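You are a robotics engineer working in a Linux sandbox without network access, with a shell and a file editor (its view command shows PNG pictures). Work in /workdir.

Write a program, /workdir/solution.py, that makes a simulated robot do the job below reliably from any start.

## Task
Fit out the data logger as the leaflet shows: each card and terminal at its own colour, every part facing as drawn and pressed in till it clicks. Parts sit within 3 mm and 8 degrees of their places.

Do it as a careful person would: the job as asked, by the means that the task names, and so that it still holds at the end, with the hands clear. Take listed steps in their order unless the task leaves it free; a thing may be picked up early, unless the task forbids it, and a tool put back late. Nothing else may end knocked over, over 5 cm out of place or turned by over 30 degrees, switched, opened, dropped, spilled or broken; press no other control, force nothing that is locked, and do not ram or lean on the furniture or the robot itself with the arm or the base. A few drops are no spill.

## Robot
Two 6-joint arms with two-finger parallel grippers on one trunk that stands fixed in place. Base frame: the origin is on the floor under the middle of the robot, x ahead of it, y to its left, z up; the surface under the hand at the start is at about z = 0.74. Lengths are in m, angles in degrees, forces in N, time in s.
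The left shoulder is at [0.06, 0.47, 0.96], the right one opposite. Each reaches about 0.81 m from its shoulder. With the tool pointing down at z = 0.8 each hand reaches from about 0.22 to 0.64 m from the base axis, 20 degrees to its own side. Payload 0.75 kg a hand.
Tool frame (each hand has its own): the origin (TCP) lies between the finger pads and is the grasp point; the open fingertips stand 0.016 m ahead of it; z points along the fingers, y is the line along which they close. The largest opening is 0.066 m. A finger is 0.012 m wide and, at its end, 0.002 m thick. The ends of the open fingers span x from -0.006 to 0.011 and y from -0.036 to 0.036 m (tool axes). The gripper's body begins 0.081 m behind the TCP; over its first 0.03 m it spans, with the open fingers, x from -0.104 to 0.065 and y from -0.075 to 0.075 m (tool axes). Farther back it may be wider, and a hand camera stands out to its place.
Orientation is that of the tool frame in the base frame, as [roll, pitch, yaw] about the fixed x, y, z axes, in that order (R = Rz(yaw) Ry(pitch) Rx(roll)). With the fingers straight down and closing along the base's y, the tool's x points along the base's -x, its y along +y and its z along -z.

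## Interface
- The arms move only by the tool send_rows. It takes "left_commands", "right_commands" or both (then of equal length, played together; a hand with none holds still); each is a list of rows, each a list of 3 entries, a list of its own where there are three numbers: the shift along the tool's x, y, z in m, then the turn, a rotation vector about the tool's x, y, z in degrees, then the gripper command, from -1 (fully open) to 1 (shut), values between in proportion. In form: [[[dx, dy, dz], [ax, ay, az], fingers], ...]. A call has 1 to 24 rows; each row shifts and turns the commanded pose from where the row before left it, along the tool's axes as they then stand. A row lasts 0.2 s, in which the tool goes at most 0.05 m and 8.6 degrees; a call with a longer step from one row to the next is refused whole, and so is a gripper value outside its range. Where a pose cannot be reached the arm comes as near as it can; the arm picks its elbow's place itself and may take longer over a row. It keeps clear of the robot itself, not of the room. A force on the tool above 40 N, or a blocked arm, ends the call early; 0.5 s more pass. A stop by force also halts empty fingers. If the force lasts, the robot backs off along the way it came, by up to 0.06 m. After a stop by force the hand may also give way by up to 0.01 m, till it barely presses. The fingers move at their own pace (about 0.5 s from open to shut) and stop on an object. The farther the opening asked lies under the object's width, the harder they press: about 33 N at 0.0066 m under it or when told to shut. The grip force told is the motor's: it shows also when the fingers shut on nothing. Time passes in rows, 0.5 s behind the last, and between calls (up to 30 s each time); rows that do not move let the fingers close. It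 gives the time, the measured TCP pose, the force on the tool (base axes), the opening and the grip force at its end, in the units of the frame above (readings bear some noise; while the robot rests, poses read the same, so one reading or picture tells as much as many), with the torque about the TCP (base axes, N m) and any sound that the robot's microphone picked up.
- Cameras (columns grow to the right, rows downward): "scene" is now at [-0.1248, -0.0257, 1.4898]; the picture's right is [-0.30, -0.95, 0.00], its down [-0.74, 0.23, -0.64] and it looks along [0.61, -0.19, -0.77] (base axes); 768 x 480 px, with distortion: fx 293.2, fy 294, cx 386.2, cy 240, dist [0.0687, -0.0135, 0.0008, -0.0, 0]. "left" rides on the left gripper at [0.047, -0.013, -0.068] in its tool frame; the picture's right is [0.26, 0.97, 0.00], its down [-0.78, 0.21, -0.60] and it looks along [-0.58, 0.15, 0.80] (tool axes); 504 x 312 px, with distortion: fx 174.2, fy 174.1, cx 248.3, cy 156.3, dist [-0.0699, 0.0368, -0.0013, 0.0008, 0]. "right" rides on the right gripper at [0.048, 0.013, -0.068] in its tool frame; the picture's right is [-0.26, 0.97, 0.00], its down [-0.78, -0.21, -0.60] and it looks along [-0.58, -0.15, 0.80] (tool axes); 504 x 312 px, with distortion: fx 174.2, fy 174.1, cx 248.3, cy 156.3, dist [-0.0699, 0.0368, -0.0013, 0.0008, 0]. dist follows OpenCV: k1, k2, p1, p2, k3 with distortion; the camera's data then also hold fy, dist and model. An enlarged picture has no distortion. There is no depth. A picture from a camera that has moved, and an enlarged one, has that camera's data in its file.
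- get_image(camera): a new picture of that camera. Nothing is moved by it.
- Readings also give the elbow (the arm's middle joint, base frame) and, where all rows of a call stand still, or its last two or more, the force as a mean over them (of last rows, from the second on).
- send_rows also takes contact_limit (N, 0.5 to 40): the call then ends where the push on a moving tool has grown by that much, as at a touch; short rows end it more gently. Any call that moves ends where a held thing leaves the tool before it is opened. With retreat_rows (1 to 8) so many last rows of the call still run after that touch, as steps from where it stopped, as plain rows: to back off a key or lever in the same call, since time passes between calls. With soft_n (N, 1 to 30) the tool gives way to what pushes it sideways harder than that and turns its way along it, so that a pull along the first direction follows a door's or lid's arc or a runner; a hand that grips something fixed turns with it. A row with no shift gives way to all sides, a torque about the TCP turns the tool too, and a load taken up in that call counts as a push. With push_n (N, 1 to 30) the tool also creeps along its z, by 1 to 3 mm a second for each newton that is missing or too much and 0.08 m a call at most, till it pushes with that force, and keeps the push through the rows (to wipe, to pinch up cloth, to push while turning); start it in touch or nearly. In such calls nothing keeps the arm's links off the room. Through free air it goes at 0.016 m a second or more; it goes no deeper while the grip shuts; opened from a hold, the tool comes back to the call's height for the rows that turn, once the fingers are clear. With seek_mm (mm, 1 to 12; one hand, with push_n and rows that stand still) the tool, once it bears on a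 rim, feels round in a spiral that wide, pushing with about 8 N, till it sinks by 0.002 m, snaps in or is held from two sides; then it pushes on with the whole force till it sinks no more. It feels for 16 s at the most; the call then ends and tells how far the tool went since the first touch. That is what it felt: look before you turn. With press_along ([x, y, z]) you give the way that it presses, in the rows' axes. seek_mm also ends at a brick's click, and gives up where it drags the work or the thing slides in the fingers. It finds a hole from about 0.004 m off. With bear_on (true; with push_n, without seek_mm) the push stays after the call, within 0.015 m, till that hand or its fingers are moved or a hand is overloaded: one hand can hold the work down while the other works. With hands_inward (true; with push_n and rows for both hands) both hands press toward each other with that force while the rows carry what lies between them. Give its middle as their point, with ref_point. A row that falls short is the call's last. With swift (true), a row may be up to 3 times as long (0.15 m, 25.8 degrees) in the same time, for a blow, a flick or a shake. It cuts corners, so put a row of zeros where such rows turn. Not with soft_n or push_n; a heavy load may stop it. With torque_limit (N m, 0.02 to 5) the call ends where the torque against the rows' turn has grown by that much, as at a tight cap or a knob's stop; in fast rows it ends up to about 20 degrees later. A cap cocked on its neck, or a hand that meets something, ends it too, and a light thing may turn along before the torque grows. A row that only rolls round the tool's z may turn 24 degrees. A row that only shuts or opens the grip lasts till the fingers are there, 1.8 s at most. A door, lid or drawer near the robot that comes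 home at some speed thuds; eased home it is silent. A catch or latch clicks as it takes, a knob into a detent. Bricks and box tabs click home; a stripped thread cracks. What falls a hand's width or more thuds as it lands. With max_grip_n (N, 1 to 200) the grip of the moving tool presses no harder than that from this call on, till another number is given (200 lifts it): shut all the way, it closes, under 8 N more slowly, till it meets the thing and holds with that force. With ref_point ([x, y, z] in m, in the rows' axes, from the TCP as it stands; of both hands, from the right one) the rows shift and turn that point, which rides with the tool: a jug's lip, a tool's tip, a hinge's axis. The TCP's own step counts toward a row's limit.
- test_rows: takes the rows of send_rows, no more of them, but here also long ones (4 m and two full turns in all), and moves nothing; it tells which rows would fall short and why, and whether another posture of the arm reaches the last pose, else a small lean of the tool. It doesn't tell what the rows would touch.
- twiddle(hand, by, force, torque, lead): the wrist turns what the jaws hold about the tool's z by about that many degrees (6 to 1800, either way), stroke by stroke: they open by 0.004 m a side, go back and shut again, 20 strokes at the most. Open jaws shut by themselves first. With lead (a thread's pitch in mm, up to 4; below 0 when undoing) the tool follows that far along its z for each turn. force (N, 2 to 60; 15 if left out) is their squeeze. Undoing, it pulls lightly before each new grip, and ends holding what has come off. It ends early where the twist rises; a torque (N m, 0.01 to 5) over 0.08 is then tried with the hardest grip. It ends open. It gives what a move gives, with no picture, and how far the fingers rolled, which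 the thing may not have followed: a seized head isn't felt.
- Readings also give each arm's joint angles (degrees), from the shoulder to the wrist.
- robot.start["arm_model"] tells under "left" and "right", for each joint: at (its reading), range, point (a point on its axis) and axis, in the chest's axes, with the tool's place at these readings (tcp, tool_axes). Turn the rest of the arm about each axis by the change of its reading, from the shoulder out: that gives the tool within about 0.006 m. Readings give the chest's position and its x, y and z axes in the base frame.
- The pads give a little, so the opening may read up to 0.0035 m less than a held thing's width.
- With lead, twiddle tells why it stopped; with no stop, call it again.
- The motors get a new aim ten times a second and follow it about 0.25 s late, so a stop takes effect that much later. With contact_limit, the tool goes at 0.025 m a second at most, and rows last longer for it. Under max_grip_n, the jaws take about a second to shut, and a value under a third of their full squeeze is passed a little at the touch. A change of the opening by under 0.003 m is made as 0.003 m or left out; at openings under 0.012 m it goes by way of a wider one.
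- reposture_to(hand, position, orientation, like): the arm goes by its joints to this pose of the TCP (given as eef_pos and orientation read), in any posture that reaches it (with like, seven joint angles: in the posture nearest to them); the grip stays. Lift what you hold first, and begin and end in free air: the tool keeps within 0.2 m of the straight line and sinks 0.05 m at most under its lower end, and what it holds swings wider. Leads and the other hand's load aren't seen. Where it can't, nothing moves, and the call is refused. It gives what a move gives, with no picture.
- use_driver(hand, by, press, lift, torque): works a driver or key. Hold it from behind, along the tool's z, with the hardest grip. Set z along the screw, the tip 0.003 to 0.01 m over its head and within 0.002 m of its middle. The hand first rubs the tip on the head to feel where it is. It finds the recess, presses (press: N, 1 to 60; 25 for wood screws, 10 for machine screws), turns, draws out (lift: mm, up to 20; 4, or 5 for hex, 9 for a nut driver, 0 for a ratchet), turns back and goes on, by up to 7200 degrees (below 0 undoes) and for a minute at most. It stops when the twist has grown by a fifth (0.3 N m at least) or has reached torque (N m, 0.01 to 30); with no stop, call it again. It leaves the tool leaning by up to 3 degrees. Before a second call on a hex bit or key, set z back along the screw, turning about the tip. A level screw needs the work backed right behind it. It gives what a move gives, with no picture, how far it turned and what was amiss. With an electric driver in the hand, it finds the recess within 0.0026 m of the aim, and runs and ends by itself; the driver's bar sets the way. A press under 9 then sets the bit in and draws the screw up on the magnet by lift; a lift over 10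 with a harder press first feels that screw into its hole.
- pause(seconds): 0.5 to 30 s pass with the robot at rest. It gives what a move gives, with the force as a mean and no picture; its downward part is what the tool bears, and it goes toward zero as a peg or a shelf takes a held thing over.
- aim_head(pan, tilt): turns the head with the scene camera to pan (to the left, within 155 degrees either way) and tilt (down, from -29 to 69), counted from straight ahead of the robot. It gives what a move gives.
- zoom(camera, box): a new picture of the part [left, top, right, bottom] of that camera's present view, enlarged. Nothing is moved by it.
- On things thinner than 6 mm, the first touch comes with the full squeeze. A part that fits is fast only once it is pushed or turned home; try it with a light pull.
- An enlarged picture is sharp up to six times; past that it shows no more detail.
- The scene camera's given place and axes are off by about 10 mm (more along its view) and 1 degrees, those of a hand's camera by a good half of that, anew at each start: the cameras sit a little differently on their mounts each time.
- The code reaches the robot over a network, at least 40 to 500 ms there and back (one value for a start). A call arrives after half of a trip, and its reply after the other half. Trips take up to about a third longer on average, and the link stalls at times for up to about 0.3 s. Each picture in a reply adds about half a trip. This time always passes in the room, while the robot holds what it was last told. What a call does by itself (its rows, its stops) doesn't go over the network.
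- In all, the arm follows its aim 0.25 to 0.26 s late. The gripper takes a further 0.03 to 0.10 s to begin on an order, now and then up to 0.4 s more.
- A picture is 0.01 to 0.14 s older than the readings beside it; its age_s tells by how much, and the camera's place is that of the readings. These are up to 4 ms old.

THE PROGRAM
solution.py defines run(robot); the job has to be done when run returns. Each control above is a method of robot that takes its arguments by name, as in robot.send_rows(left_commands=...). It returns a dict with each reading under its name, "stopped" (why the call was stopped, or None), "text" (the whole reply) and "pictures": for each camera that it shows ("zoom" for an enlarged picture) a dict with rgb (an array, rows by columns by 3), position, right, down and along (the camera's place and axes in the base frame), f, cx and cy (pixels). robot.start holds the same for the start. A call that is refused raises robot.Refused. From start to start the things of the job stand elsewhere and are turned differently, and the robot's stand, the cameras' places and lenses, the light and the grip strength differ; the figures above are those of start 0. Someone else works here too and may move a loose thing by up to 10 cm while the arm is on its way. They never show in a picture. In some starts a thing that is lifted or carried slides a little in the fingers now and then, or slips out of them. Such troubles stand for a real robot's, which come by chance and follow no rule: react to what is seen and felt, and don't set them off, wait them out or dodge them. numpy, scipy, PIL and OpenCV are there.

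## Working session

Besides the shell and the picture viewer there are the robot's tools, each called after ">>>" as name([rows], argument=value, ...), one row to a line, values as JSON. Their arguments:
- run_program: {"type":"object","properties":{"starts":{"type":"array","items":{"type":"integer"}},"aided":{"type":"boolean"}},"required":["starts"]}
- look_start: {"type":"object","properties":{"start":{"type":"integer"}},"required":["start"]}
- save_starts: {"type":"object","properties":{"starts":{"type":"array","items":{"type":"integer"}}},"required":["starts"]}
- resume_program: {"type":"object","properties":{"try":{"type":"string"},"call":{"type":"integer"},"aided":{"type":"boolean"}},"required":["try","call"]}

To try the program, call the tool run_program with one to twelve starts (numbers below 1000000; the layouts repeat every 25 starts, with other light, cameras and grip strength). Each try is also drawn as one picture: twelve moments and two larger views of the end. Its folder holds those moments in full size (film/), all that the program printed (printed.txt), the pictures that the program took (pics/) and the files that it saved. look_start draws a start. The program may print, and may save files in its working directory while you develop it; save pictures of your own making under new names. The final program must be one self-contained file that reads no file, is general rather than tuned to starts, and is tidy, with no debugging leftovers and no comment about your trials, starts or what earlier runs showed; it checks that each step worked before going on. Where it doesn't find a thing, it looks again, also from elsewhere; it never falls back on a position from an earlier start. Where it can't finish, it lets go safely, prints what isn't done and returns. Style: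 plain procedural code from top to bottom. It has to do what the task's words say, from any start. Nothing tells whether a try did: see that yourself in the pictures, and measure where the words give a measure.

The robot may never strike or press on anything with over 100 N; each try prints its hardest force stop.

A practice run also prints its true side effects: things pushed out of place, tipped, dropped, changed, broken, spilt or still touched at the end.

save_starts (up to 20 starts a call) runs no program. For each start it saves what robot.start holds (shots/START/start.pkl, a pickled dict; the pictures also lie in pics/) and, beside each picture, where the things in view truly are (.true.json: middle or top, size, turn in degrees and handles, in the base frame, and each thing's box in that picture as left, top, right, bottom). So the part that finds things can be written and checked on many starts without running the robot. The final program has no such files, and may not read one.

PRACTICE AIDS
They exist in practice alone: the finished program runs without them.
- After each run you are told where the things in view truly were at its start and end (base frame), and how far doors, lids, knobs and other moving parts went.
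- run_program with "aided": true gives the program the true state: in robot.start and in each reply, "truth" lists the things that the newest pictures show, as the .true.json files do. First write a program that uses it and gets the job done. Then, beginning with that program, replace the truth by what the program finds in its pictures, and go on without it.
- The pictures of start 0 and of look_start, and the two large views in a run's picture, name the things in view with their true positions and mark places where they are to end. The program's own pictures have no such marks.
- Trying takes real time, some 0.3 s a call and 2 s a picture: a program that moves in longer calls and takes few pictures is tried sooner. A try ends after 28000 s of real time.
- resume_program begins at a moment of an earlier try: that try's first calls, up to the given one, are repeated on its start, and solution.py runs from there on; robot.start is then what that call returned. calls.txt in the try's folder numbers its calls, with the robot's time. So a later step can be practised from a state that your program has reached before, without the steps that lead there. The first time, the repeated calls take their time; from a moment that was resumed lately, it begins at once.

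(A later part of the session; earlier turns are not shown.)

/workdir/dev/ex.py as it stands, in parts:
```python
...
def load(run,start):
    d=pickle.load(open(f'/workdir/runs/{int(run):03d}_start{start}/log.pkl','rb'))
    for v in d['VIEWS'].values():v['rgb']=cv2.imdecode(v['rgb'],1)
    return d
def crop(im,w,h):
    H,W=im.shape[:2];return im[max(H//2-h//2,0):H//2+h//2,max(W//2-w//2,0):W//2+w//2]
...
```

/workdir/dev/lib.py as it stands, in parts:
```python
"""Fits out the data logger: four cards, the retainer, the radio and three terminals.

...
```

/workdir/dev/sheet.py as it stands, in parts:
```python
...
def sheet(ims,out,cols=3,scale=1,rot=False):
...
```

```bash
cd /workdir/src; cat e_see.py f_plan.py t0.py t3.py dbg.py; cat ../dev/ex.py ../dev/show.py
```

```text
# ---------------------------------------------------------------- looking

LENSES = {}


def zoom(robot, camera, T, point, times):
    """An enlarged picture round the point, from the camera that is at T."""
    lens = LENSES[camera]
    Q = apply(inv(T), point)
    xy = Q[:2] / max(Q[2], 1e-3)
    r2 = min(xy @ xy, 2.0)
    middle = xy * (1 + lens['dist'][0] * r2 + lens['dist'][1] * r2 ** 2) * lens['f'] + [lens['cx'], lens['cy']]
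    size = np.array(lens['rgb'].shape[1::-1])
    half = size / times / 2
    middle = np.clip(middle, half, size - half)
    return robot.zoom(camera=camera, box=np.r_[middle - half, middle + half].round().astype(int).tolist())['pictures']['zoom']


def hand_view(robot, hand, point, times):
    """A view of the point from the hand's camera, placed where that camera is believed to be."""
    arm = ARMS[hand]
    picture = zoom(robot, hand, tool_now(hand) @ arm['mount'], point, times)
    note_pose(hand, camera_pose(picture) @ inv(arm['told']))
    return make_view(picture, tool_now(hand) @ arm['mount'], moved(finger_shapes(arm['width']), tool_now(hand)))


def find_mount(robot, hand):
    """Finds where the hand's camera really sits, from the outline of the open fingers."""
    arm = ARMS[hand]
    arm['mount'] = arm['told']
    view = dict(hand_view(robot, hand, apply(tool_now(hand), (2, 0, 5)), 1.7), T=arm['told'], cover=[])
    outline = finger_outline(arm['width'])
    P, _, normal = edge_points(outline, np.eye(4), view, 8)
    grey = view['tone'].mean(2)
    grey = cv2.GaussianBlur(np.minimum(grey, np.percentile(grey, 15) + 0.5), (0, 0), 2.5)
    shifts = np.mgrid[-20:21:2, -20:21:2, -20:21:2].reshape(3, -1).T
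    uv = project(view, P + shifts[:, None])
    best = shifts[(sample(grey, uv - 5 * normal) - sample(grey, uv + 5 * normal)).mean(1).argmax()]
    x, score, _ = fit(outline, np.eye(4), [view], doubt([8, 8, 8, 0.4, 0.4, 0.4]), arm['told'][:3, 3],
                      np.r_[best, 0, 0, 0], (16, 8, 4))
    arm['mount'] = inv(nudged(np.eye(4), x, arm['told'][:3, 3])) @ arm['told']
    print('  mount', hand, x.round(1), round(score, 2))  #D
    return score > 0.5


def scene_view(robot, point, times):
    picture = zoom(robot, 'scene', WORLD['scene'] @ WORLD['head'], point, times)
    return make_view(picture, WORLD['scene'] @ camera_pose(picture))


def find_chassis(robot):
    """Finds the chassis with the scene camera, and that camera's error from the chassis' standing level."""
    cards = [s for part in PARTS if part['name'] in RACK for s in moved(part['shapes'], shift(y=RACK[part['name']]))]
    shapes = FIXTURE + cards
    for pan, tilt in ((-3, 48), (-20, 45), (15, 45)):
        robot.aim_head(pan=pan, tilt=tilt)
        WORLD['head'] = camera_pose(robot.get_image(camera='scene')['pictures']['scene'])
        T = shift(540, 0, TABLE + JIG) @ shift(y=700 * np.tan(np.radians(pan)))
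        view = scene_view(robot, T[:3, 3], 2.0)
        T = locate(shapes, T, [view], doubt([45, 70, 8, 1, 1, 6]), T[:3, 3], 25000)['T']
        views = [scene_view(robot, apply(T, (0, y, 20)), 4.5) for y in (-110, 140)]
        found = locate(shapes, T, views, doubt([5, 5, 5, 1, 1, 1]), T[:3, 3])
        print('  chassis', found['T'][:3, 3].round(1), turn_of(found['T']).round(1), round(found['score'], 2))  #D
        if found['score'] > 0.4:
            T, eye = found['T'], WORLD['head'][:3, 3]
            tilted = Rotation.align_vectors([[0, 0, 1]], [T[:3, 2]])[0].as_rotvec(degrees=True)
            level = nudged(np.eye(4), np.r_[0, 0, 0, 0.7 * tilted], eye)
            middle = apply(level, T[:3, 3])
            WORLD['chassis'] = shift(middle[0], middle[1], TABLE + JIG) @ spin(2, turn_of(T)[2])
            WORLD['scene'] = WORLD['chassis'] @ inv(T)
            return True
    return False


def tool_doubt(hand):
    """How the tool's true pose hangs on the arm's errors, and how uncertain it therefore is."""
    arm = ARMS[hand]
    J = np.c_[jacobian(hand, arm['q'] + arm['error'][:6]), np.eye(6)[:, :3]]
    return J, J @ arm['doubt'] @ J.T + doubt([0.3, 0.3, 0.3, 0.1, 0.1, 0.1])


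def take_bearings(hand, views, but=None):
    """Corrects what is known of the arm's errors by where the fixture is in the views of its camera."""
    arm = ARMS[hand]
    cover = loose_shapes(but)
    if arm['held']:
        cover += moved(arm['held']['shapes'], tool_now(hand) @ arm['hold'])
    J, spread = tool_doubt(hand)
    found = locate(standing_shapes(but), WORLD['chassis'], [dict(v, cover=v['cover'] + cover) for v in views], spread,
                   tool_now(hand)[:3, 3], 20000 if np.trace(spread) > 150 else 3000)
    print('  bearings', hand, found['x'].round(1), round(found['score'], 2), 'prior', np.sqrt(np.diag(spread)).round(1))  #D
    if found['score'] < 0.35:
        return False
    before = tool_now(hand)
    true = WORLD['chassis'] @ inv(found['T']) @ before
    gain = arm['doubt'] @ J.T @ inv(J @ arm['doubt'] @ J.T)
    for _ in range(3):
        now = tool_now(hand)
        arm['error'] = arm['error'] + gain @ np.r_[true[:3, 3] - now[:3, 3], turn_of(true @ inv(now))]
    arm['doubt'] = arm['doubt'] - gain @ (J @ arm['doubt'] @ J.T - inv(found['H']) * 4 - doubt([0.3] * 3 + [0.15] * 3)) @ gain.T
    for view in views:
        view.update(T=true @ inv(before) @ view['T'], cover=moved(view['cover'], true @ inv(before)))
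    print('    error', arm['error'].round(1))  #D
    return True


def see_held(hand, views, loose=1.0):
    """Finds how the part sits in the fingers. Tells whether it was seen."""
    arm = ARMS[hand]
    tool = tool_now(hand)
    spread = doubt([2 * loose, 0.6, 2 * loose, 1.5, 4 * loose, 1.5], tool)
    cover = moved(standing_shapes(arm['held']), WORLD['chassis'])
    found = locate(arm['held']['shapes'], tool @ arm['hold'], [dict(v, cover=v['cover'] + cover) for v in views], spread,
                   apply(tool, (2.6, 0, 12)), 2000)
    print('  held', (tool[:3, :3].T @ found['x'].reshape(2, 3).T).T.ravel().round(1), round(found['score'], 2))  #D
    if found['score'] > 0.4:
        arm['hold'] = inv(tool) @ found['T']
    return found['score'] > 0.4


# ---------------------------------------------------------------- planning

CELL = 2.0
CORNER = np.array([0.0, -900.0])
SLICES = np.array([16, 12, 8, 4, 0, -5, -10, -16, -23, -30, -37, -45, -52])
FINGER = np.array([(np.interp(z, [-52, -35, 16], x), np.interp(z, [-52, -35, 16], y), z) for z in SLICES
                   for x in ([-27, -21, -2.3], [2.6, 2.6, 2.6], [32, 31, 7.5]) for y in ([6, 5, 0], [25, 24, 1.8])])
BODY = np.array([(x, y, z) for x in (-24, 0, 24) for y in range(-75, 76, 15) for z in (-81, -111)]
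                + [(x, y, z) for x in (-55, -80, -104) for y in (-24, 0, 24) for z in (-100, -135)]
                + [(x, y, z) for x, z in ((42, -74), (54, -66), (65, -84), (45, -110)) for y in (-20, 0, 20)], float)


def height_maps(but=None):
    """How high things stand round each place: for the fingers, for the gripper's body and for the arm."""
    chassis = WORLD['chassis']
    clutter = [box(-110, 400, -900, -385, 0, 150), box(-110, 400, 480, 900, 0, 150), box(195, 400, -900, 900, 0, 280)]
    shapes = moved(standing_shapes(but) + clutter, chassis) + loose_shapes(but) + [box(0, 185, -900, 900, 0, 835)]
    heights = np.full((900, 480), TABLE, np.float32)
    for s in sorted(shapes, key=lambda s: s['corners'][:, 2].max()):
        outline = cv2.convexHull(((s['corners'][:, :2] - CORNER) / CELL * 16).astype(np.int32))
        cv2.fillConvexPoly(heights, outline, float(s['corners'][:, 2].max()), shift=4)
    return [cv2.dilate(heights, cv2.getStructuringElement(cv2.MORPH_ELLIPSE, (n, n))) for n in (3, 9, 35)]


def above(heights, P):
    cells = ((P[..., :2] - CORNER) / CELL + 0.5).astype(int)
    return P[..., 2] - heights[cells[..., 1].clip(0, 899), cells[..., 0].clip(0, 479)]


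def room(maps, hand, q, opening):
    """How far the fingers, and how far the rest of the arm, are above what lies under them, for many postures."""
    tools = tool_at(hand, q)
    P = apply(tools, np.r_[FINGER, FINGER * [1, -1, 1]])
    P += np.repeat([0.5, -0.5], len(FINGER))[:, None] * (tools[:, :3, 1] * np.reshape(opening, (-1, 1)))[:, None]
    links = np.concatenate([apply(frames(hand, q)[3], [(0, 0, 0), (0, 0, -70), (0, 0, -140)]),
                            apply(tools, [(0, 0, -150)])], 1)
    body = np.minimum(above(maps[1], apply(tools, BODY)).min(1), above(maps[2], links).min(1) - 35)
    return above(maps[0], P).min(1), body


def strain(maps, hand, tools, openings, rise=25.0):
    """How awkward each tool pose is for the arm, coming straight down to it from rise above; inf where it won't do."""
    cost = np.full(len(tools), np.inf)
    index = np.flatnonzero(tools[:, 2, 2] < -0.3)
    q, high = joints_for(hand, tools[index]), joints_for(hand, shift(z=rise) @ tools[index])
    spare = [6, 6, 18, 8, 13, 8]
    good = ((np.minimum(q, high) > LOW + spare) & (np.maximum(q, high) < HIGH - 8) & (np.abs(q - high) < 60)).all(1)
    index, q = index[good], q[good]
    if len(index):
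        openings = np.broadcast_to(openings, len(tools))[index]
        fingers, body = room(maps, hand, q, openings)
        fingers = np.minimum(fingers, room(maps, hand, q, np.maximum(openings - 10, 0))[0])
        lean = np.degrees(np.arccos(-tools[index, 2, 2].clip(-1, 1)))
        cost[index] = np.where((fingers > 0.4) & (body > 3), (lean / 50) ** 2 + (np.maximum(62 - q[:, 2], 0) / 20) ** 2
                               + (np.maximum(30 - q[:, 4], 0) / 20) ** 2 + (np.maximum(15 - body, 0) / 12) ** 2
                               + (np.maximum(4 - fingers, 0) / 5) ** 2, np.inf)
    return cost


def grip_costs(part, maps, T, spare):
    """For each hand and each grip, the cost of holding the part at T with the fingers opening by spare."""
    tools = T @ part['grips']
    level = np.flatnonzero(np.abs(tools[:, 2, 1]) < 0.35)
    costs = np.full((2, len(tools)), np.inf)
    for k, hand in enumerate(SIDE):
        costs[k, level] = strain(maps, hand, tools[level], part['widths'][level] + spare) + part['costs'][level] / 2
    return costs.ravel()


def resting_places(part, maps):
    """Poses in which the part may be set down on the way."""
    chassis = WORLD['chassis']
    if part['name'] in RACK:
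        places = [shift(y=y) for y in RACK.values()] + [shift(20, y, BOARD) for y in SLOTS.values()]
        taken = [other['T'][:3, 3] for other in PARTS if other['name'] in RACK and other['T'] is not None]
        return [chassis @ T for T in places if (norm(apply(chassis, T[:3, 3]) - taken, axis=1) > 20).all()]
    places = []
    for x, y in ((320, 0), (330, 60), (330, -60), (340, -150), (340, -250), (340, 150)):
        for rest in part['rests'][:1 if part['name'] == 'card retainer' else 3]:
            for T in shift(x, y, TABLE) @ spin(2, np.arange(0, 360, 30)) @ rest:
                P = apply(T, np.concatenate([s['corners'] for s in part['shapes']] + [[part['middle']]]))
                if (P[:, 2] - above(maps[2], P) < TABLE + 1).all():
                    places.append(T)
    return places


def plan(part, shunned=()):
    """The first move of the best way home for the part: hand, grip, where to, and whether that is its home."""
    maps = height_maps(part)
    homes = [WORLD['chassis'] @ T for T in part['homes']]
    start = grip_costs(part, maps, part['T'], 12)
    for hand, grip in shunned:
        alike = np.abs(part['grips'] - part['grips'][grip])[:, :3, :3].max((1, 2)) < 0.3
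        start[list(SIDE).index(hand) * len(alike) + np.flatnonzero(alike)] += 3
    places = list(homes)
    onward = 1.5 * np.array([grip_costs(part, maps, T, 6) for T in homes])
    if (start + onward).min() > 7:
        places += resting_places(part, maps)
        costs = np.array([grip_costs(part, maps, T, 12) for T in places[len(homes):]]).reshape(-1, len(start))
        left = np.full(len(costs), np.inf)
        for _ in range(3):
            best = np.r_[onward, costs + left[:, None]].min(0)
            left = 5 + (costs + best).min(1)
        onward = np.r_[onward, costs + left[:, None]]
    total = start + onward
    place, choice = np.unravel_index(total.argmin(), total.shape)
    print('  plan', part['name'], total.min().round(1), start[choice].round(1), 'home' if place < len(homes) else places[place][:3, 3].round())  #D
    if np.isinf(total.min()):
        return None
    side, grip = divmod(choice, len(part['grips']))
    return list(SIDE)[side], grip, places[place], place < len(homes)


def travel(robot, hand, T):
    """Takes the tool to T over whatever stands in the way. Tells whether it got there."""
    arm = ARMS[hand]
    start, goal, maps = arm['q'], joints_for(hand, T), height_maps(arm['held'])
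    if not ((goal > LOW) & (goal < HIGH)).all():
        return False
    routes = []
    for lift in (0, 5, 10, 16, 24, 34, 46):
        up = np.array([0, lift, 0, 0, 0, 0])
        route = [start, start - up, goal - up, goal]
        q = np.concatenate([between(hand, a, b, 8) for a, b in zip(route, route[1:])])
        clear = np.minimum(*room(maps, hand, q, arm['width']))
        if arm['held']:
            P = np.concatenate([s['corners'] for s in arm['held']['shapes']] + [[arm['held']['middle']]])
            clear = np.minimum(clear, above(maps[1], apply(tool_at(hand, q) @ arm['hold'], P)).min(1))
        way = np.cumsum(norm(np.diff(tool_at(hand, np.r_[[start], q])[:, :3, 3], axis=0), axis=1))
        wanted = np.minimum(35, np.minimum(clear[0] + way / 3, clear[-1] + (way[-1] - way) / 3) - 4)
        routes.append((min((clear - wanted).min(), 0), -lift, route[1:] if lift else [goal]))
    shortfall, lift, route = max(routes, key=lambda r: r[:2])
    print('  travel', hand, goal.round(), 'lift', -lift, 'short', round(shortfall, 1))  #D
    if shortfall < -25 or follow(robot, hand, route)['stopped']:
        return False
    arm['lead'] = arm['lead'] + np.clip(goal - arm['q'], -1, 1)
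    return np.abs(goal - arm['q']).max() < 8


def park(robot, hand):
    return travel(robot, hand, shift(310, 480 * SIDE[hand], 1030) @ leaning(0, 0))


def vantage(robot, hand, point, facing=None, distance=1.0):
    """Takes the hand's camera to where it sees the point, if possible at a slant along the line of facing."""
    tools = np.concatenate([leaning(np.arange(0, 360, 15), lean, flip) for lean in (0, 15, 30) for flip in (0, 180)])
    tools = shift(*point) @ tools @ shift(46 * distance, 0, -70 * distance)
    sight = unit(point - (tools @ ARMS[hand]['mount'])[:, :3, 3])
    costs = strain(height_maps(), hand, shift(z=-20) @ tools, 66) + np.abs(joints_for(hand, tools)[:, 5]) / 150
    costs += 0 if facing is None else 10 * np.maximum(0.6 - np.abs(sight @ facing), 0)
    costs = np.nan_to_num(costs, nan=np.inf, posinf=np.inf)
    return np.isfinite(costs.min()) and travel(robot, hand, tools[costs.argmin()])


def wake(robot):
    note_reply(robot.start)
    LENSES.update(robot.start['pictures'])
    for hand, arm in ARMS.items():
        arm['told'] = inv(arm['read']) @ camera_pose(robot.start['pictures'][hand])
        jump(robot, hand, joints_for(hand, shift(310, 480 * SIDE[hand], 1030) @ leaning(0, 0)))
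        find_mount(robot, hand)
    find_chassis(robot)
    for part in PARTS:
        if part['name'] in RACK:
            part.update(T=WORLD['chassis'] @ shift(y=RACK[part['name']]), lodged=True)
    C = WORLD['chassis']
    for hand, s in SIDE.items():
        travel(robot, hand, shift(500, 100 * s, 940) @ leaning(-20 * s, 45, 180))
        take_bearings(hand, [hand_view(robot, hand, apply(C, (0, 50 * s, 20)), 1.5)])
        park(robot, hand)


def wake(robot):
    note_reply(robot.start)
    LENSES.update(robot.start['pictures'])
    for hand, arm in ARMS.items():
        arm['told'] = inv(arm['read']) @ camera_pose(robot.start['pictures'][hand])
        jump(robot, hand, joints_for(hand, shift(310, 480 * SIDE[hand], 1030) @ leaning(0, 0)))
        find_mount(robot, hand)
    find_chassis(robot)
    for part in PARTS:
        if part['name'] in RACK:
            part.update(T=WORLD['chassis'] @ shift(y=RACK[part['name']]), lodged=True)
    C = WORLD['chassis']
    for hand, s in SIDE.items():
        travel(robot, hand, shift(500, 100 * s, 940) @ leaning(-20 * s, 45, 180))
        take_bearings(hand, [hand_view(robot, hand, apply(C, (0, 50 * s, 20)), 1.5)])
        park(robot, hand)


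def run(robot):
    global EXTRA
    wake(robot)
    C = WORLD['chassis']; EXTRA = []
    truth = {t['name']: t for t in robot.start['truth']}
    D = C @ shift(-543, -truth['logger chassis']['centre'][1] * 1000, -748)
    def keep(tag, view, **k):
        EXTRA.append(dict(tag=tag, id=view['id'], T=view['T'], cover=view['cover'], truth=truth, D=D, **k))
    for y in (-200, 150):
        keep('wide', scene_view(robot, (480, y, 748), 3))
    for part in PARTS[4:]:
        t = truth[part['name']]; p = apply(D, np.array(t['centre']) * 1000)
        keep('scene', scene_view(robot, p, 6), name=part['name'])
        part['T'] = shift(p[0], p[1], t['foot_top_z'][0] * 1000) @ spin(2, t['yaw'] + 90) @ part['rests'][0]
    for part in PARTS[4:]:
        t = truth[part['name']]; p = apply(D, np.array(t['centre']) * 1000)
        hand = 'right' if p[1] < 0 else 'left'
        for a in (0, 90):
            if vantage(robot, hand, p, spin(2, t['yaw'] + a)[:3, 0], 1.7 if part['name'] == 'card retainer' else 1):
                keep('hand', hand_view(robot, hand, p, 4 if part['name'] != 'card retainer' else 2.5), name=part['name'], hand=hand, spread=tool_doubt(hand)[1], pivot=tool_now(hand)[:3, 3])
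        if hand == 'left':
            park(robot, hand)


# ---- dev hooks
import pickle, time, sys
np.set_printoptions(precision=2, suppress=True, linewidth=200)
LOG = []
VIEWS = {}
_locate = locate
_make_view = make_view
def make_view(picture, T, cover=()):
    v = _make_view(picture, T, cover); v['id'] = len(VIEWS); VIEWS[v['id']] = {k: picture[k] for k in ('rgb', 'f', 'cx', 'cy')}
    return v
def _slim(shapes):
    return [dict(s, edges=s['edges'].astype(np.float32)) for s in shapes]
def locate(shapes, T, views, spread, pivot, *a, **k):
    r = _locate(shapes, T, views, spread, pivot, *a, **k)
    LOG.append(dict(by=sys._getframe(1).f_code.co_name, T=T, spread=spread, pivot=pivot, r=r, args=a,
                    views=[dict(id=v['id'], T=v['T'], uv0=edge_points(shapes, T, v, 4)[1].astype(np.float32), uv=edge_points(shapes, r['T'], v, 3)[1].astype(np.float32)) for v in views]))
    print('   [%d]' % (len(LOG) - 1), end='')
    return r
_run = run
def run(robot):
    t = time.process_time()
    try:
        _run(robot)
    finally:
        for v in VIEWS.values():
            v['rgb'] = cv2.imencode('.jpg', v['rgb'], [cv2.IMWRITE_JPEG_QUALITY, 97, cv2.IMWRITE_JPEG_SAMPLING_FACTOR, cv2.IMWRITE_JPEG_SAMPLING_FACTOR_444])[1]
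        pickle.dump(dict(LOG=LOG, VIEWS=VIEWS, EXTRA=globals().get('EXTRA'), WORLD=WORLD), open('log.pkl', 'wb'))
        print('cpu', round(time.process_time() - t), 'pictures', len(VIEWS))
        print(' ' * 3500 + '.')
import pickle,sys,glob,cv2,numpy as np
from sheet import sheet
def load(run,start):
    d=pickle.load(open(f'/workdir/runs/{int(run):03d}_start{start}/log.pkl','rb'))
    for v in d['VIEWS'].values():v['rgb']=cv2.imdecode(v['rgb'],1)
    return d
def crop(im,w,h):
    H,W=im.shape[:2];return im[max(H//2-h//2,0):H//2+h//2,max(W//2-w//2,0):W//2+w//2]
if __name__=='__main__':
    ims=[]
    for s in eval(sys.argv[2]):
        d=load(sys.argv[1],s)
        ims+=[crop(d['VIEWS'][e['id']]['rgb'],380,312) for e in d['EXTRA'] if e['tag']=='hand']
    sheet(ims,'/workdir/v/s.png',5)
import pickle,sys,glob,cv2,numpy as np
from sheet import sheet
def load(run):
    d=pickle.load(open(glob.glob(f'/workdir/runs/{int(run):03d}_*/log.pkl')[0],'rb'))
    for v in d['VIEWS'].values():v['rgb']=cv2.imdecode(v['rgb'],1)
    return d
def tile(d,i,scale=1.0,first=False):
    l=d['LOG'][i];out=[]
    for v in l['views']:
        im=d['VIEWS'][v['id']]['rgb'];s=scale*504/im.shape[1]*1.3
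        im=cv2.resize(im,None,fx=s,fy=s,interpolation=cv2.INTER_CUBIC)
        for key,col in(('uv0',(0,255,255)),('uv',(255,0,255)))[0 if first else 1:]:
            for u,w in (v[key]+.5)*s-.5:cv2.circle(im,(int(u*16),int(w*16)),10,col,-1,cv2.LINE_AA,4)
        cv2.putText(im,f"{i} {l['by']} {l['r']['score']:.2f}",(4,16),0,.5,(255,255,0),1,cv2.LINE_AA);out.append(im)
    return out
if __name__=='__main__':
    d=load(sys.argv[1]);idx=eval(sys.argv[2]);cols=int(sys.argv[3]) if len(sys.argv)>3 else 3
    sheet(sum((tile(d,i,float(sys.argv[4]) if len(sys.argv)>4 else 1,len(sys.argv)>5) for i in idx),[]),'/workdir/v/s.png',cols)
```

```bash
cd /workdir/dev; cat sheet.py; python3 ex.py 20 "[0,2]"; cp ../v/s.png ../v/s1.png; python3 ex.py 20 "[3,4]"; cp ../v/s.png ../v/s2.png
```

```text
import pickle,sys,cv2,numpy as np
def sheet(ims,out,cols=3,scale=1,rot=False):
    h=max(i.shape[0] for i in ims);w=max(i.shape[1] for i in ims)
    rows=(len(ims)+cols-1)//cols
    S=np.zeros((rows*h,cols*w,3),np.uint8)
    for k,i in enumerate(ims):
        if rot:i=i[::-1,::-1]
        S[k//cols*h:k//cols*h+i.shape[0],k%cols*w:k%cols*w+i.shape[1]]=i
    if scale!=1:S=cv2.resize(S,None,fx=scale,fy=scale,interpolation=cv2.INTER_AREA if scale<1 else cv2.INTER_CUBIC)
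    cv2.imwrite(out,S[...,::-1])
if __name__=='__main__':
    L=pickle.load(open(sys.argv[1],'rb'))
    idx=eval(sys.argv[2])
    sheet([L[i]['pic']['rgb'] for i in idx],'/workdir/v/s.png',int(sys.argv[3]) if len(sys.argv)>3 else 3,float(sys.argv[4]) if len(sys.argv)>4 else 1)
```

View /workdir/v/s1.png

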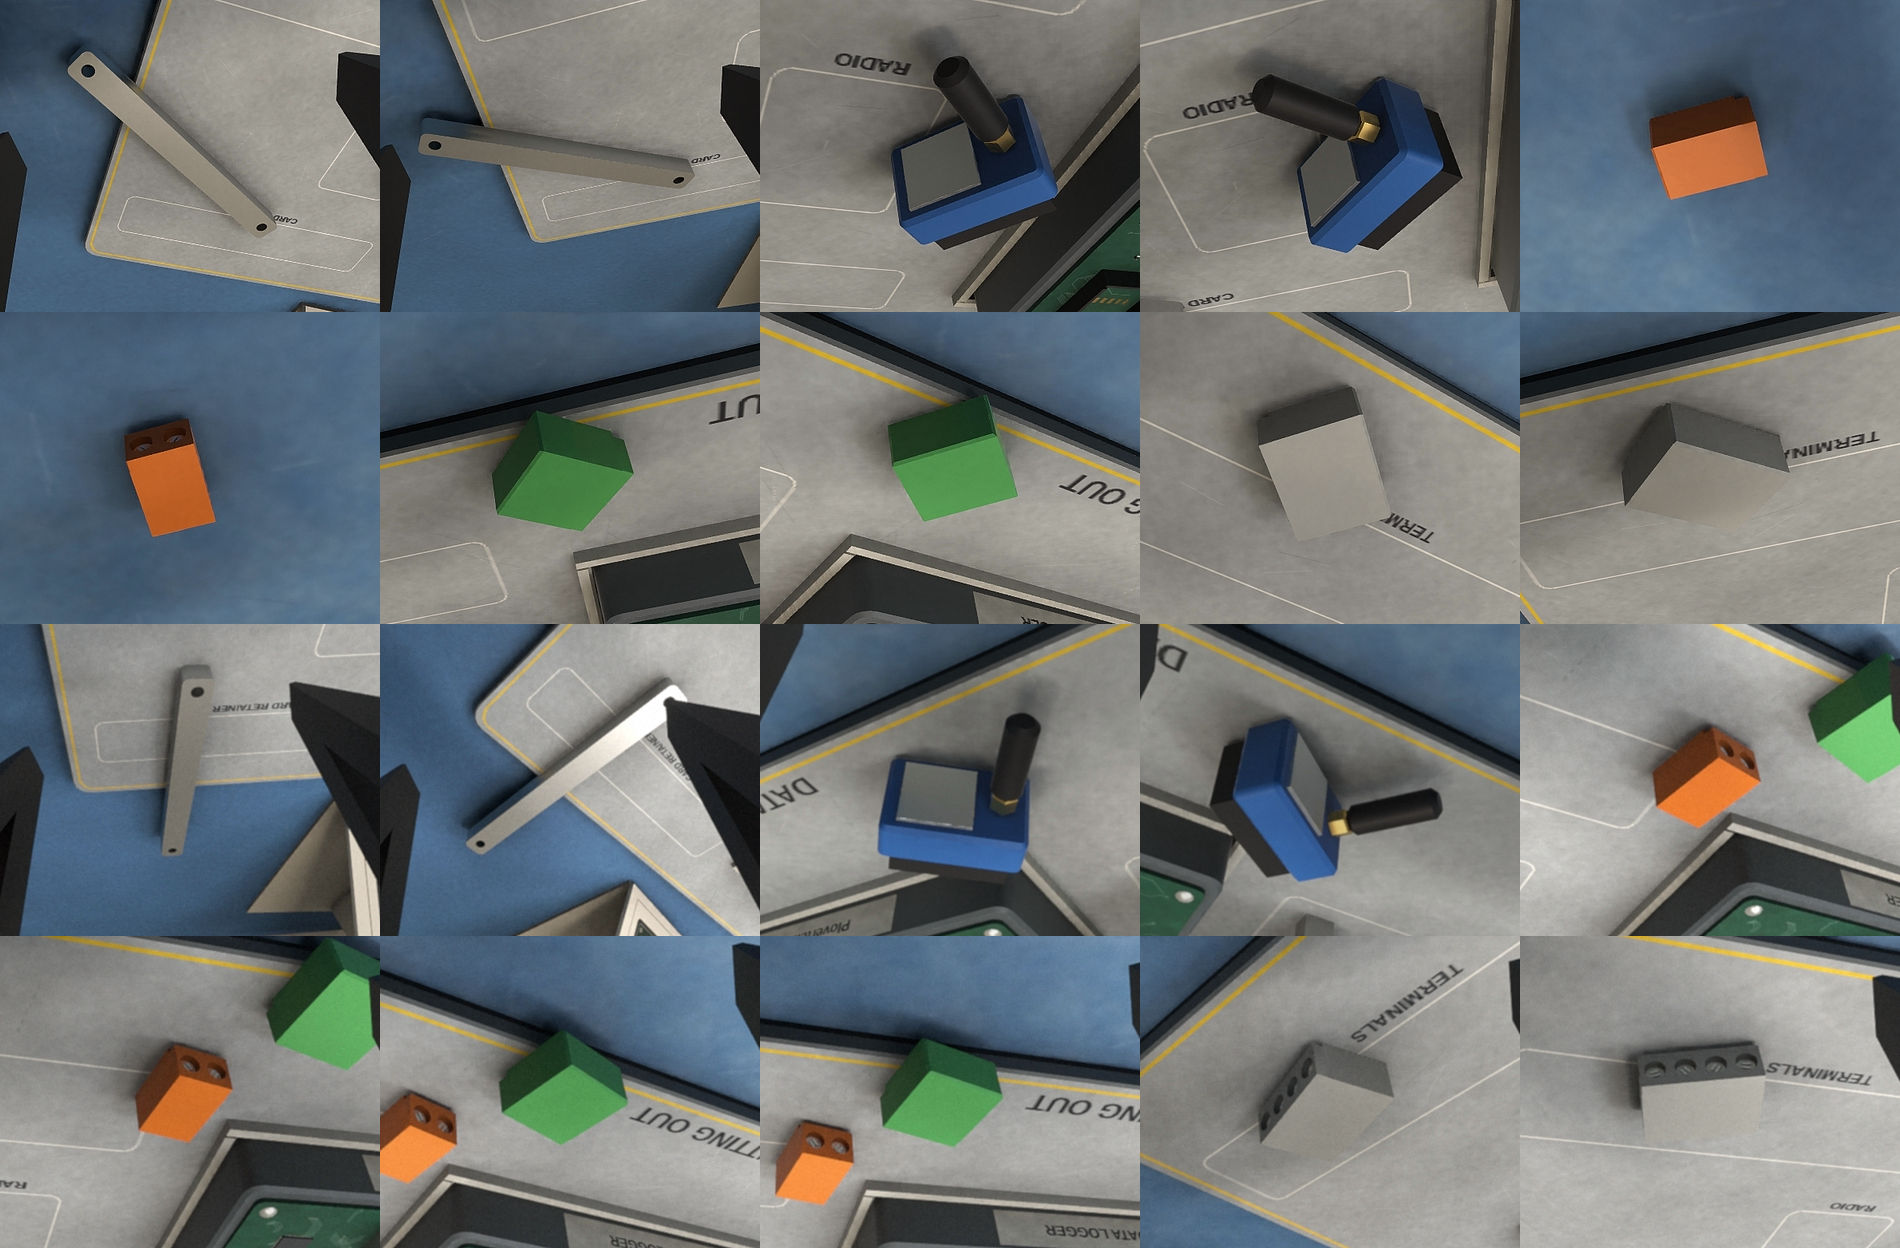

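View /workdir/start0/pics/000_scene.png

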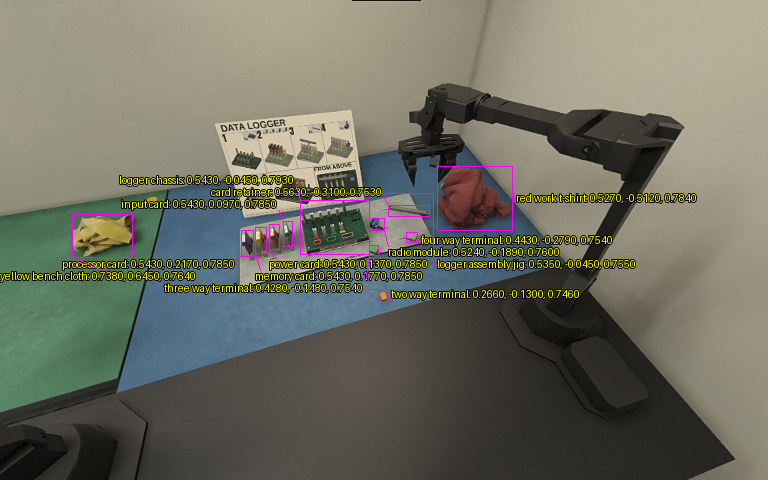

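```bash
cd /workdir/dev; cat > ex2.py <<'E'
from ex import *
ims=[]
for s in [3,4,6,7,8,10]:
    d=load(20,s)
    for e in d['EXTRA']:
        if e['tag']=='hand' and 'terminal' in e['name']:
            im=crop(d['VIEWS'][e['id']]['rgb'],250,230).copy()
            cv2.putText(im,f"{s} {e['id']}",(4,14),0,.5,(255,255,0),1);ims.append(im)
sheet(ims,'/workdir/v/s.png',6)
for s in range(12):
    import json
    t=json.load(open(glob.glob(f'/workdir/shots/{s}/pics/*scene.true.json')[0]))
    t=t if isinstance(t,list) else t.get('things',t)
    print(s)
    for x in t:
        if any(k in x['name'] for k in ('terminal','radio','retainer')): print('   ',x['name'][:9],np.round(np.array(x['centre'])*1000),np.round(np.array(x['size'])*1000),x['yaw'],x.get('tilt'))
E
python3 ex2.py
```

```text
0
    card reta [ 563. -310.  753.] [146.  14.  10.] -121.0 0
    radio mod [ 524. -189.  760.] [24. 36. 49.] 52.0 90
    two way t [ 266. -130.  746.] [15. 12. 23.] -87.0 90
    three way [ 428. -148.  754.] [22. 12. 23.] 142.0 90
    four way  [ 443. -279.  754.] [30. 12. 23.] 50.0 90
1
    card reta [ 652. -186.  753.] [146.  14.  10.] -77.0 0
    radio mod [ 645. -318.  752.] [24. 36. 49.] -79.0 90
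    two way t [ 435. -209.  754.] [15. 12. 23.] -17.0 90
    three way [455. -64. 754.] [22. 12. 23.] -84.0 90
    four way  [ 438. -272.  754.] [30. 12. 23.] 99.0 90
2
    card reta [ 643. -235.  753.] [146.  14.  10.] 178.0 0
    radio mod [435. 116. 760.] [24. 36. 49.] -34.0 90
    two way t [ 456. -119.  754.] [15. 12. 23.] -101.0 90
    three way [421. -92. 754.] [22. 12. 23.] 76.0 90
    four way  [ 458. -236.  754.] [30. 12. 23.] -73.0 90
3
    card reta [ 597. -302.  753.] [146.  14.  10.] -153.0 0
    radio mod [683. -72. 764.] [24. 36. 49.] 4.0 0
    two way t [ 453. -251.  754.] [15. 12. 23.] 16.0 90
    three way [ 423. -215.  754.] [22. 12. 23.] -102.0 90
    four way  [ 430. -334.  754.] [30. 12. 23.] -45.0 90
4
    card reta [ 595. -227.  753.] [146.  14.  10.] -38.0 0
    radio mod [392.  98. 764.] [24. 36. 49.] 160.0 0
    two way t [ 448. -211.  754.] [15. 12. 23.] -112.0 90
    three way [ 418. -129.  754.] [22. 12. 23.] 56.0 90
    four way  [ 431. -265.  754.] [30. 12. 23.] -175.0 90
5
    card reta [ 666. -269.  750.] [146.  14.  10.] 100.0 16
    radio mod [ 520. -282.  760.] [24. 36. 49.] 178.0 90
    two way t [ 398. -217.  747.] [15. 12. 23.] -39.0 90
    three way [ 436. -146.  754.] [22. 12. 23.] 179.0 90
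    four way  [ 340. -211.  746.] [30. 12. 23.] 88.0 90
6
    card reta [ 632. -267.  753.] [146.  14.  10.] -12.0 0
    radio mod [416.  94. 760.] [24. 36. 49.] -81.0 90
    two way t [ 456. -129.  754.] [15. 12. 23.] -94.0 90
    three way [427. -78. 754.] [22. 12. 23.] 66.0 90
    four way  [ 511. -242.  754.] [30. 12. 23.] 18.0 90
7
    card reta [ 535. -362.  753.] [146.  14.  10.] 88.0 0
    radio mod [ 565. -238.  760.] [24. 36. 49.] 56.0 90
    two way t [ 449. -347.  754.] [15. 12. 23.] 19.0 90
    three way [ 505. -264.  754.] [22. 12. 23.] -70.0 90
    four way  [ 404. -391.  751.] [30. 12. 23.] 68.0 73
8
    card reta [ 585. -195.  753.] [146.  14.  10.] 164.0 0
    radio mod [ 670. -278.  752.] [24. 36. 49.] 45.0 90
    two way t [ 515. -291.  754.] [15. 12. 23.] -13.0 90
    three way [ 365. -165.  746.] [22. 12. 23.] -106.0 90
    four way  [ 398. -309.  750.] [30. 12. 23.] -21.0 94
9
    card reta [ 603. -265.  753.] [146.  14.  10.] 104.0 0
    radio mod [ 513. -186.  760.] [24. 36. 49.] -43.0 90
    two way t [ 367. -264.  746.] [15. 12. 23.] 80.0 90
    three way [ 431. -152.  754.] [22. 12. 23.] 144.0 90
    four way  [ 456. -275.  754.] [30. 12. 23.] -22.0 90
10
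    card reta [ 528. -284.  753.] [146.  14.  10.] -102.0 0
    radio mod [436.  91. 760.] [24. 36. 49.] 88.0 90
    two way t [ 427. -245.  754.] [15. 12. 23.] 66.0 90
    three way [ 501. -124.  754.] [22. 12. 23.] -64.0 90
    four way  [ 467. -282.  754.] [30. 12. 23.] -23.0 90
11
    card reta [ 552. -238.  753.] [146.  14.  10.] -26.0 0
    radio mod [409. 118. 760.] [24. 36. 49.] 142.0 90
    two way t [ 457. -128.  754.] [15. 12. 23.] -122.0 90
    three way [421. -43. 754.] [22. 12. 23.] 119.0 90
    four way  [ 405. -241.  751.] [30. 12. 23.] -177.0 91
```

View /workdir/v/s.png

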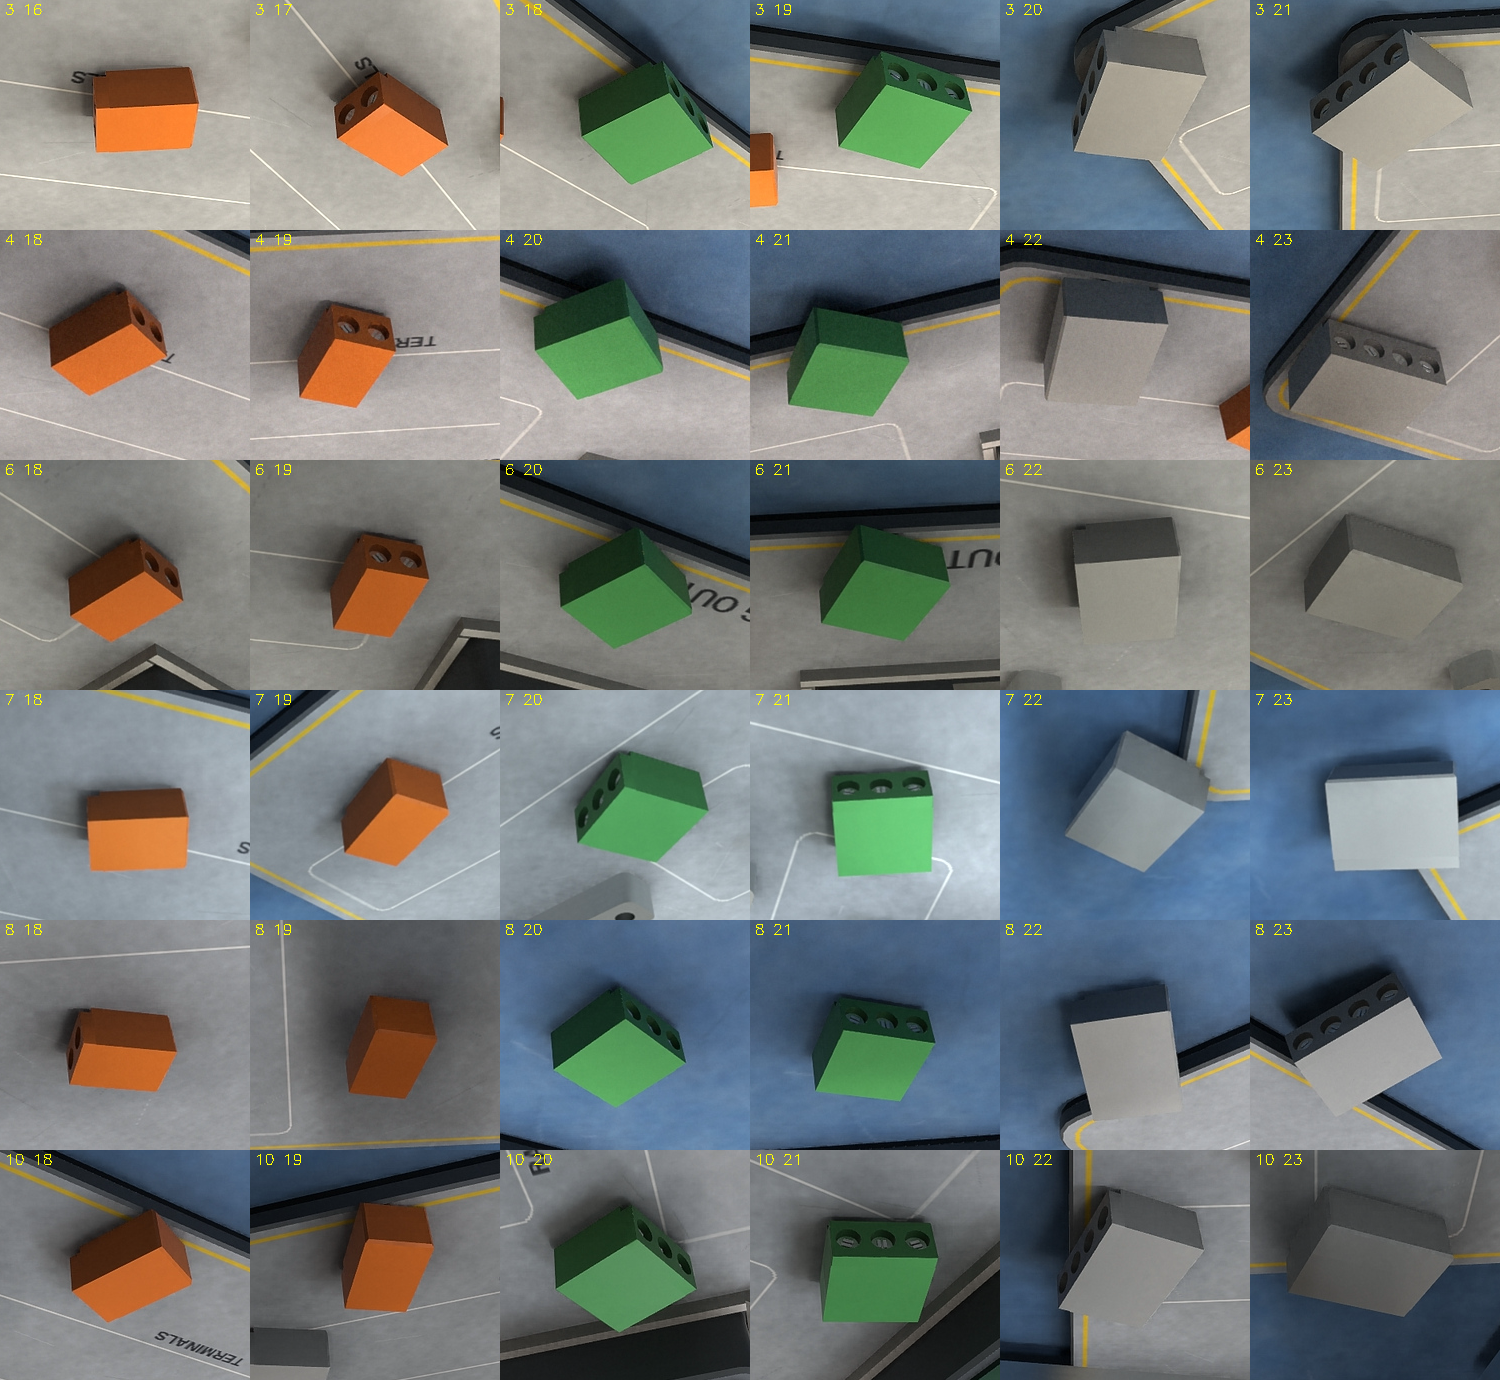

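```bash
cd /workdir/dev; cat > ex3.py <<'E'
from ex import *
ims=[]
for s,i in [(3,16),(3,17),(3,20),(7,22),(7,23),(10,21),(10,22),(7,21),(10,19)]:
    d=load(20,s)
    im=crop(d['VIEWS'][i]['rgb'],200,170)
    im=(255*(im/255.)**0.7).astype(np.uint8)
    ims.append(cv2.resize(im,None,fx=2.8,fy=2.8,interpolation=cv2.INTER_CUBIC))
sheet(ims,'/workdir/v/s.png',3)
E
python3 ex3.py; ls ../v ../pics | head -60
```

```text
../pics:

../v:
s.png
s1.png
s2.png
t.png
```

View /workdir/v/s.png

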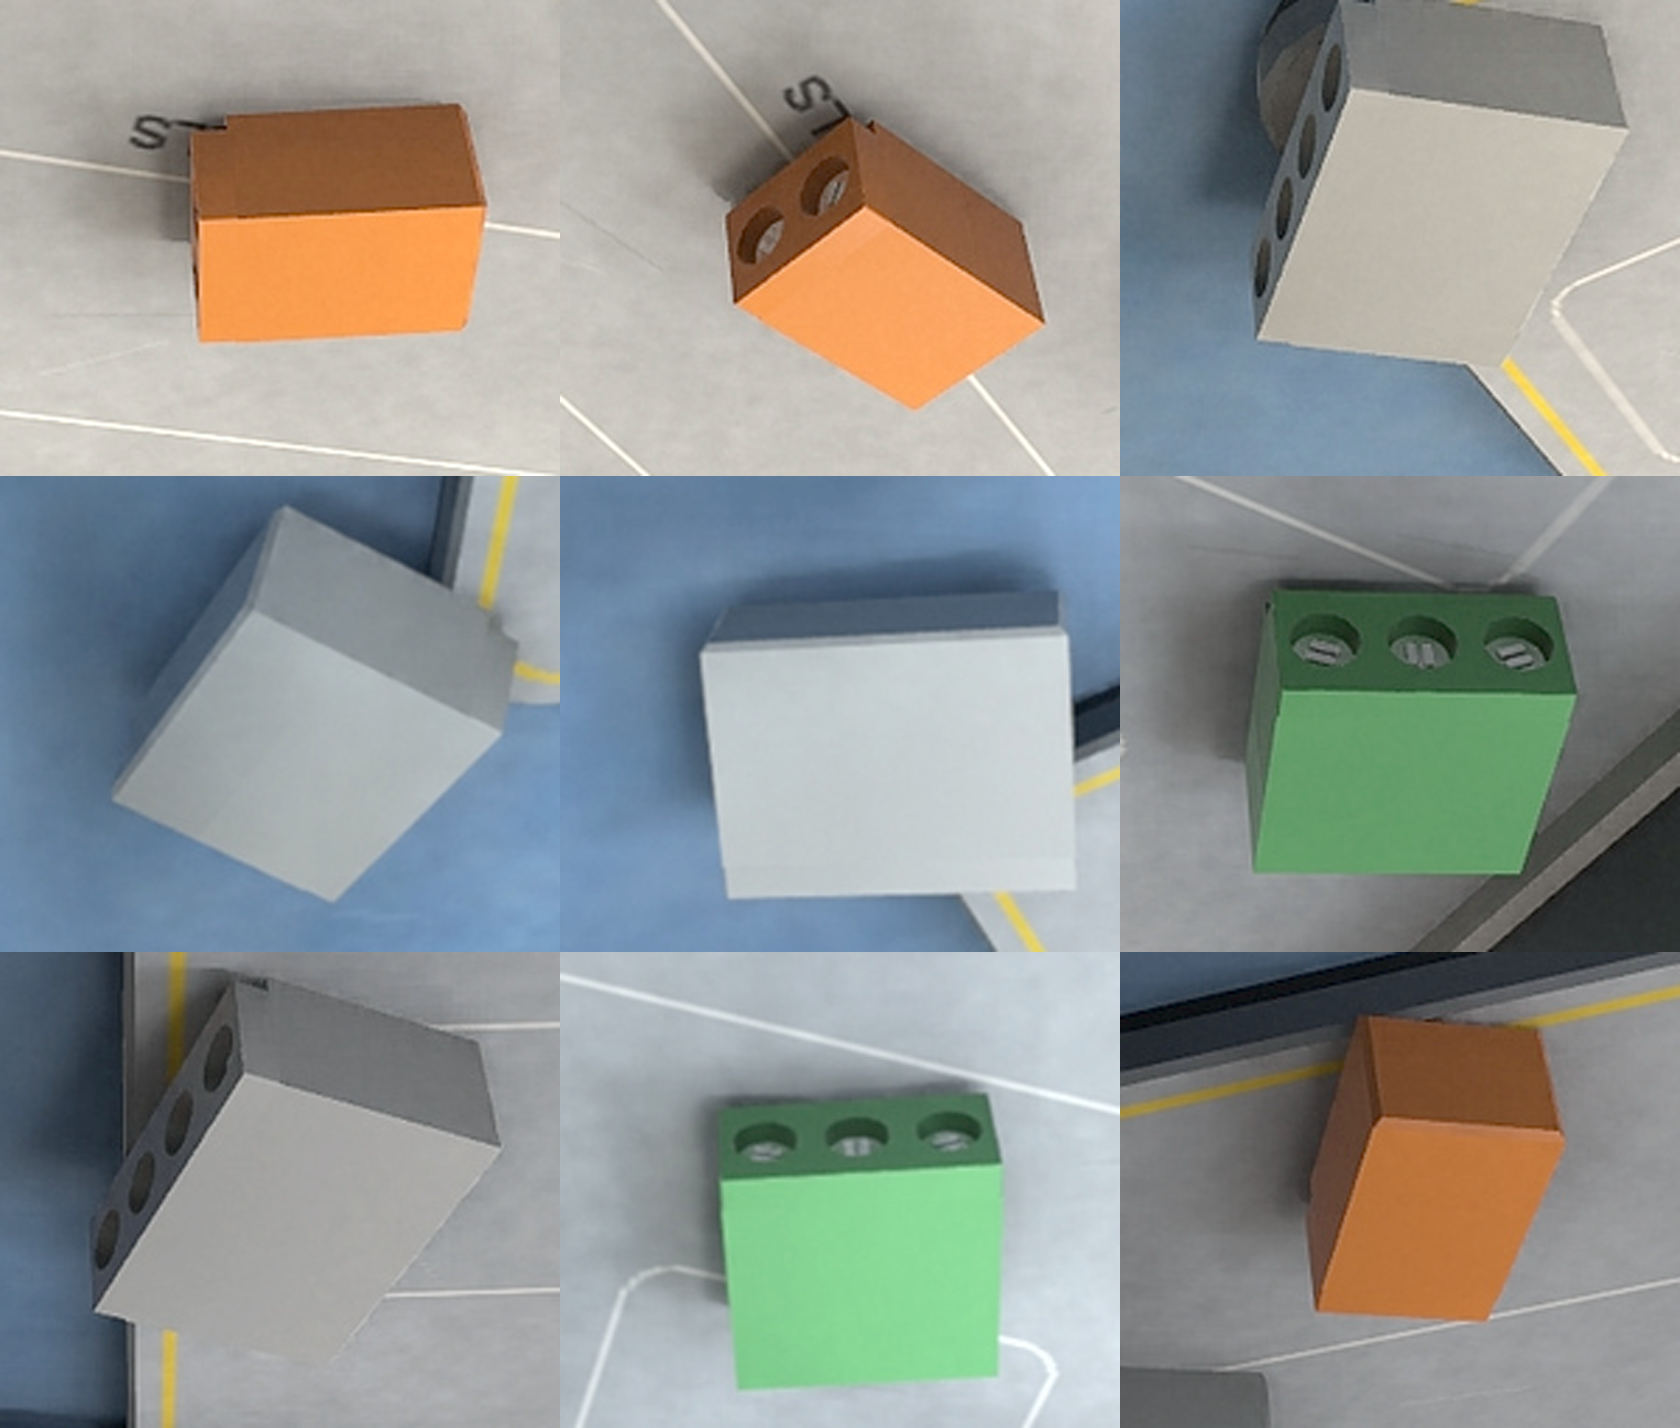

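```bash
cd /workdir/dev; cat > ex4.py <<'E'
from ex import *
ims=[];W=[]
for r,s in [(20,0),(19,1),(20,2),(20,3),(20,4),(19,5),(20,6),(20,7),(20,8),(20,10)]:
    d=load(r,s)
    for e in d['EXTRA']:
        if e['tag']=='scene':
            im=crop(d['VIEWS'][e['id']]['rgb'],*( (300,200) if 'ret' in e['name'] else (150,100)))
            if 'ret' not in e['name']: im=cv2.resize(im,None,fx=2,fy=2,interpolation=cv2.INTER_CUBIC)
            ims.append(im)
    W.append(d['VIEWS'][d['EXTRA'][0]['id']]['rgb'])
sheet(ims,'/workdir/v/s.png',5,0.85)
sheet(W[:6],'/workdir/v/s1.png',2)
E
python3 ex4.py
```

```text
(no output)
```

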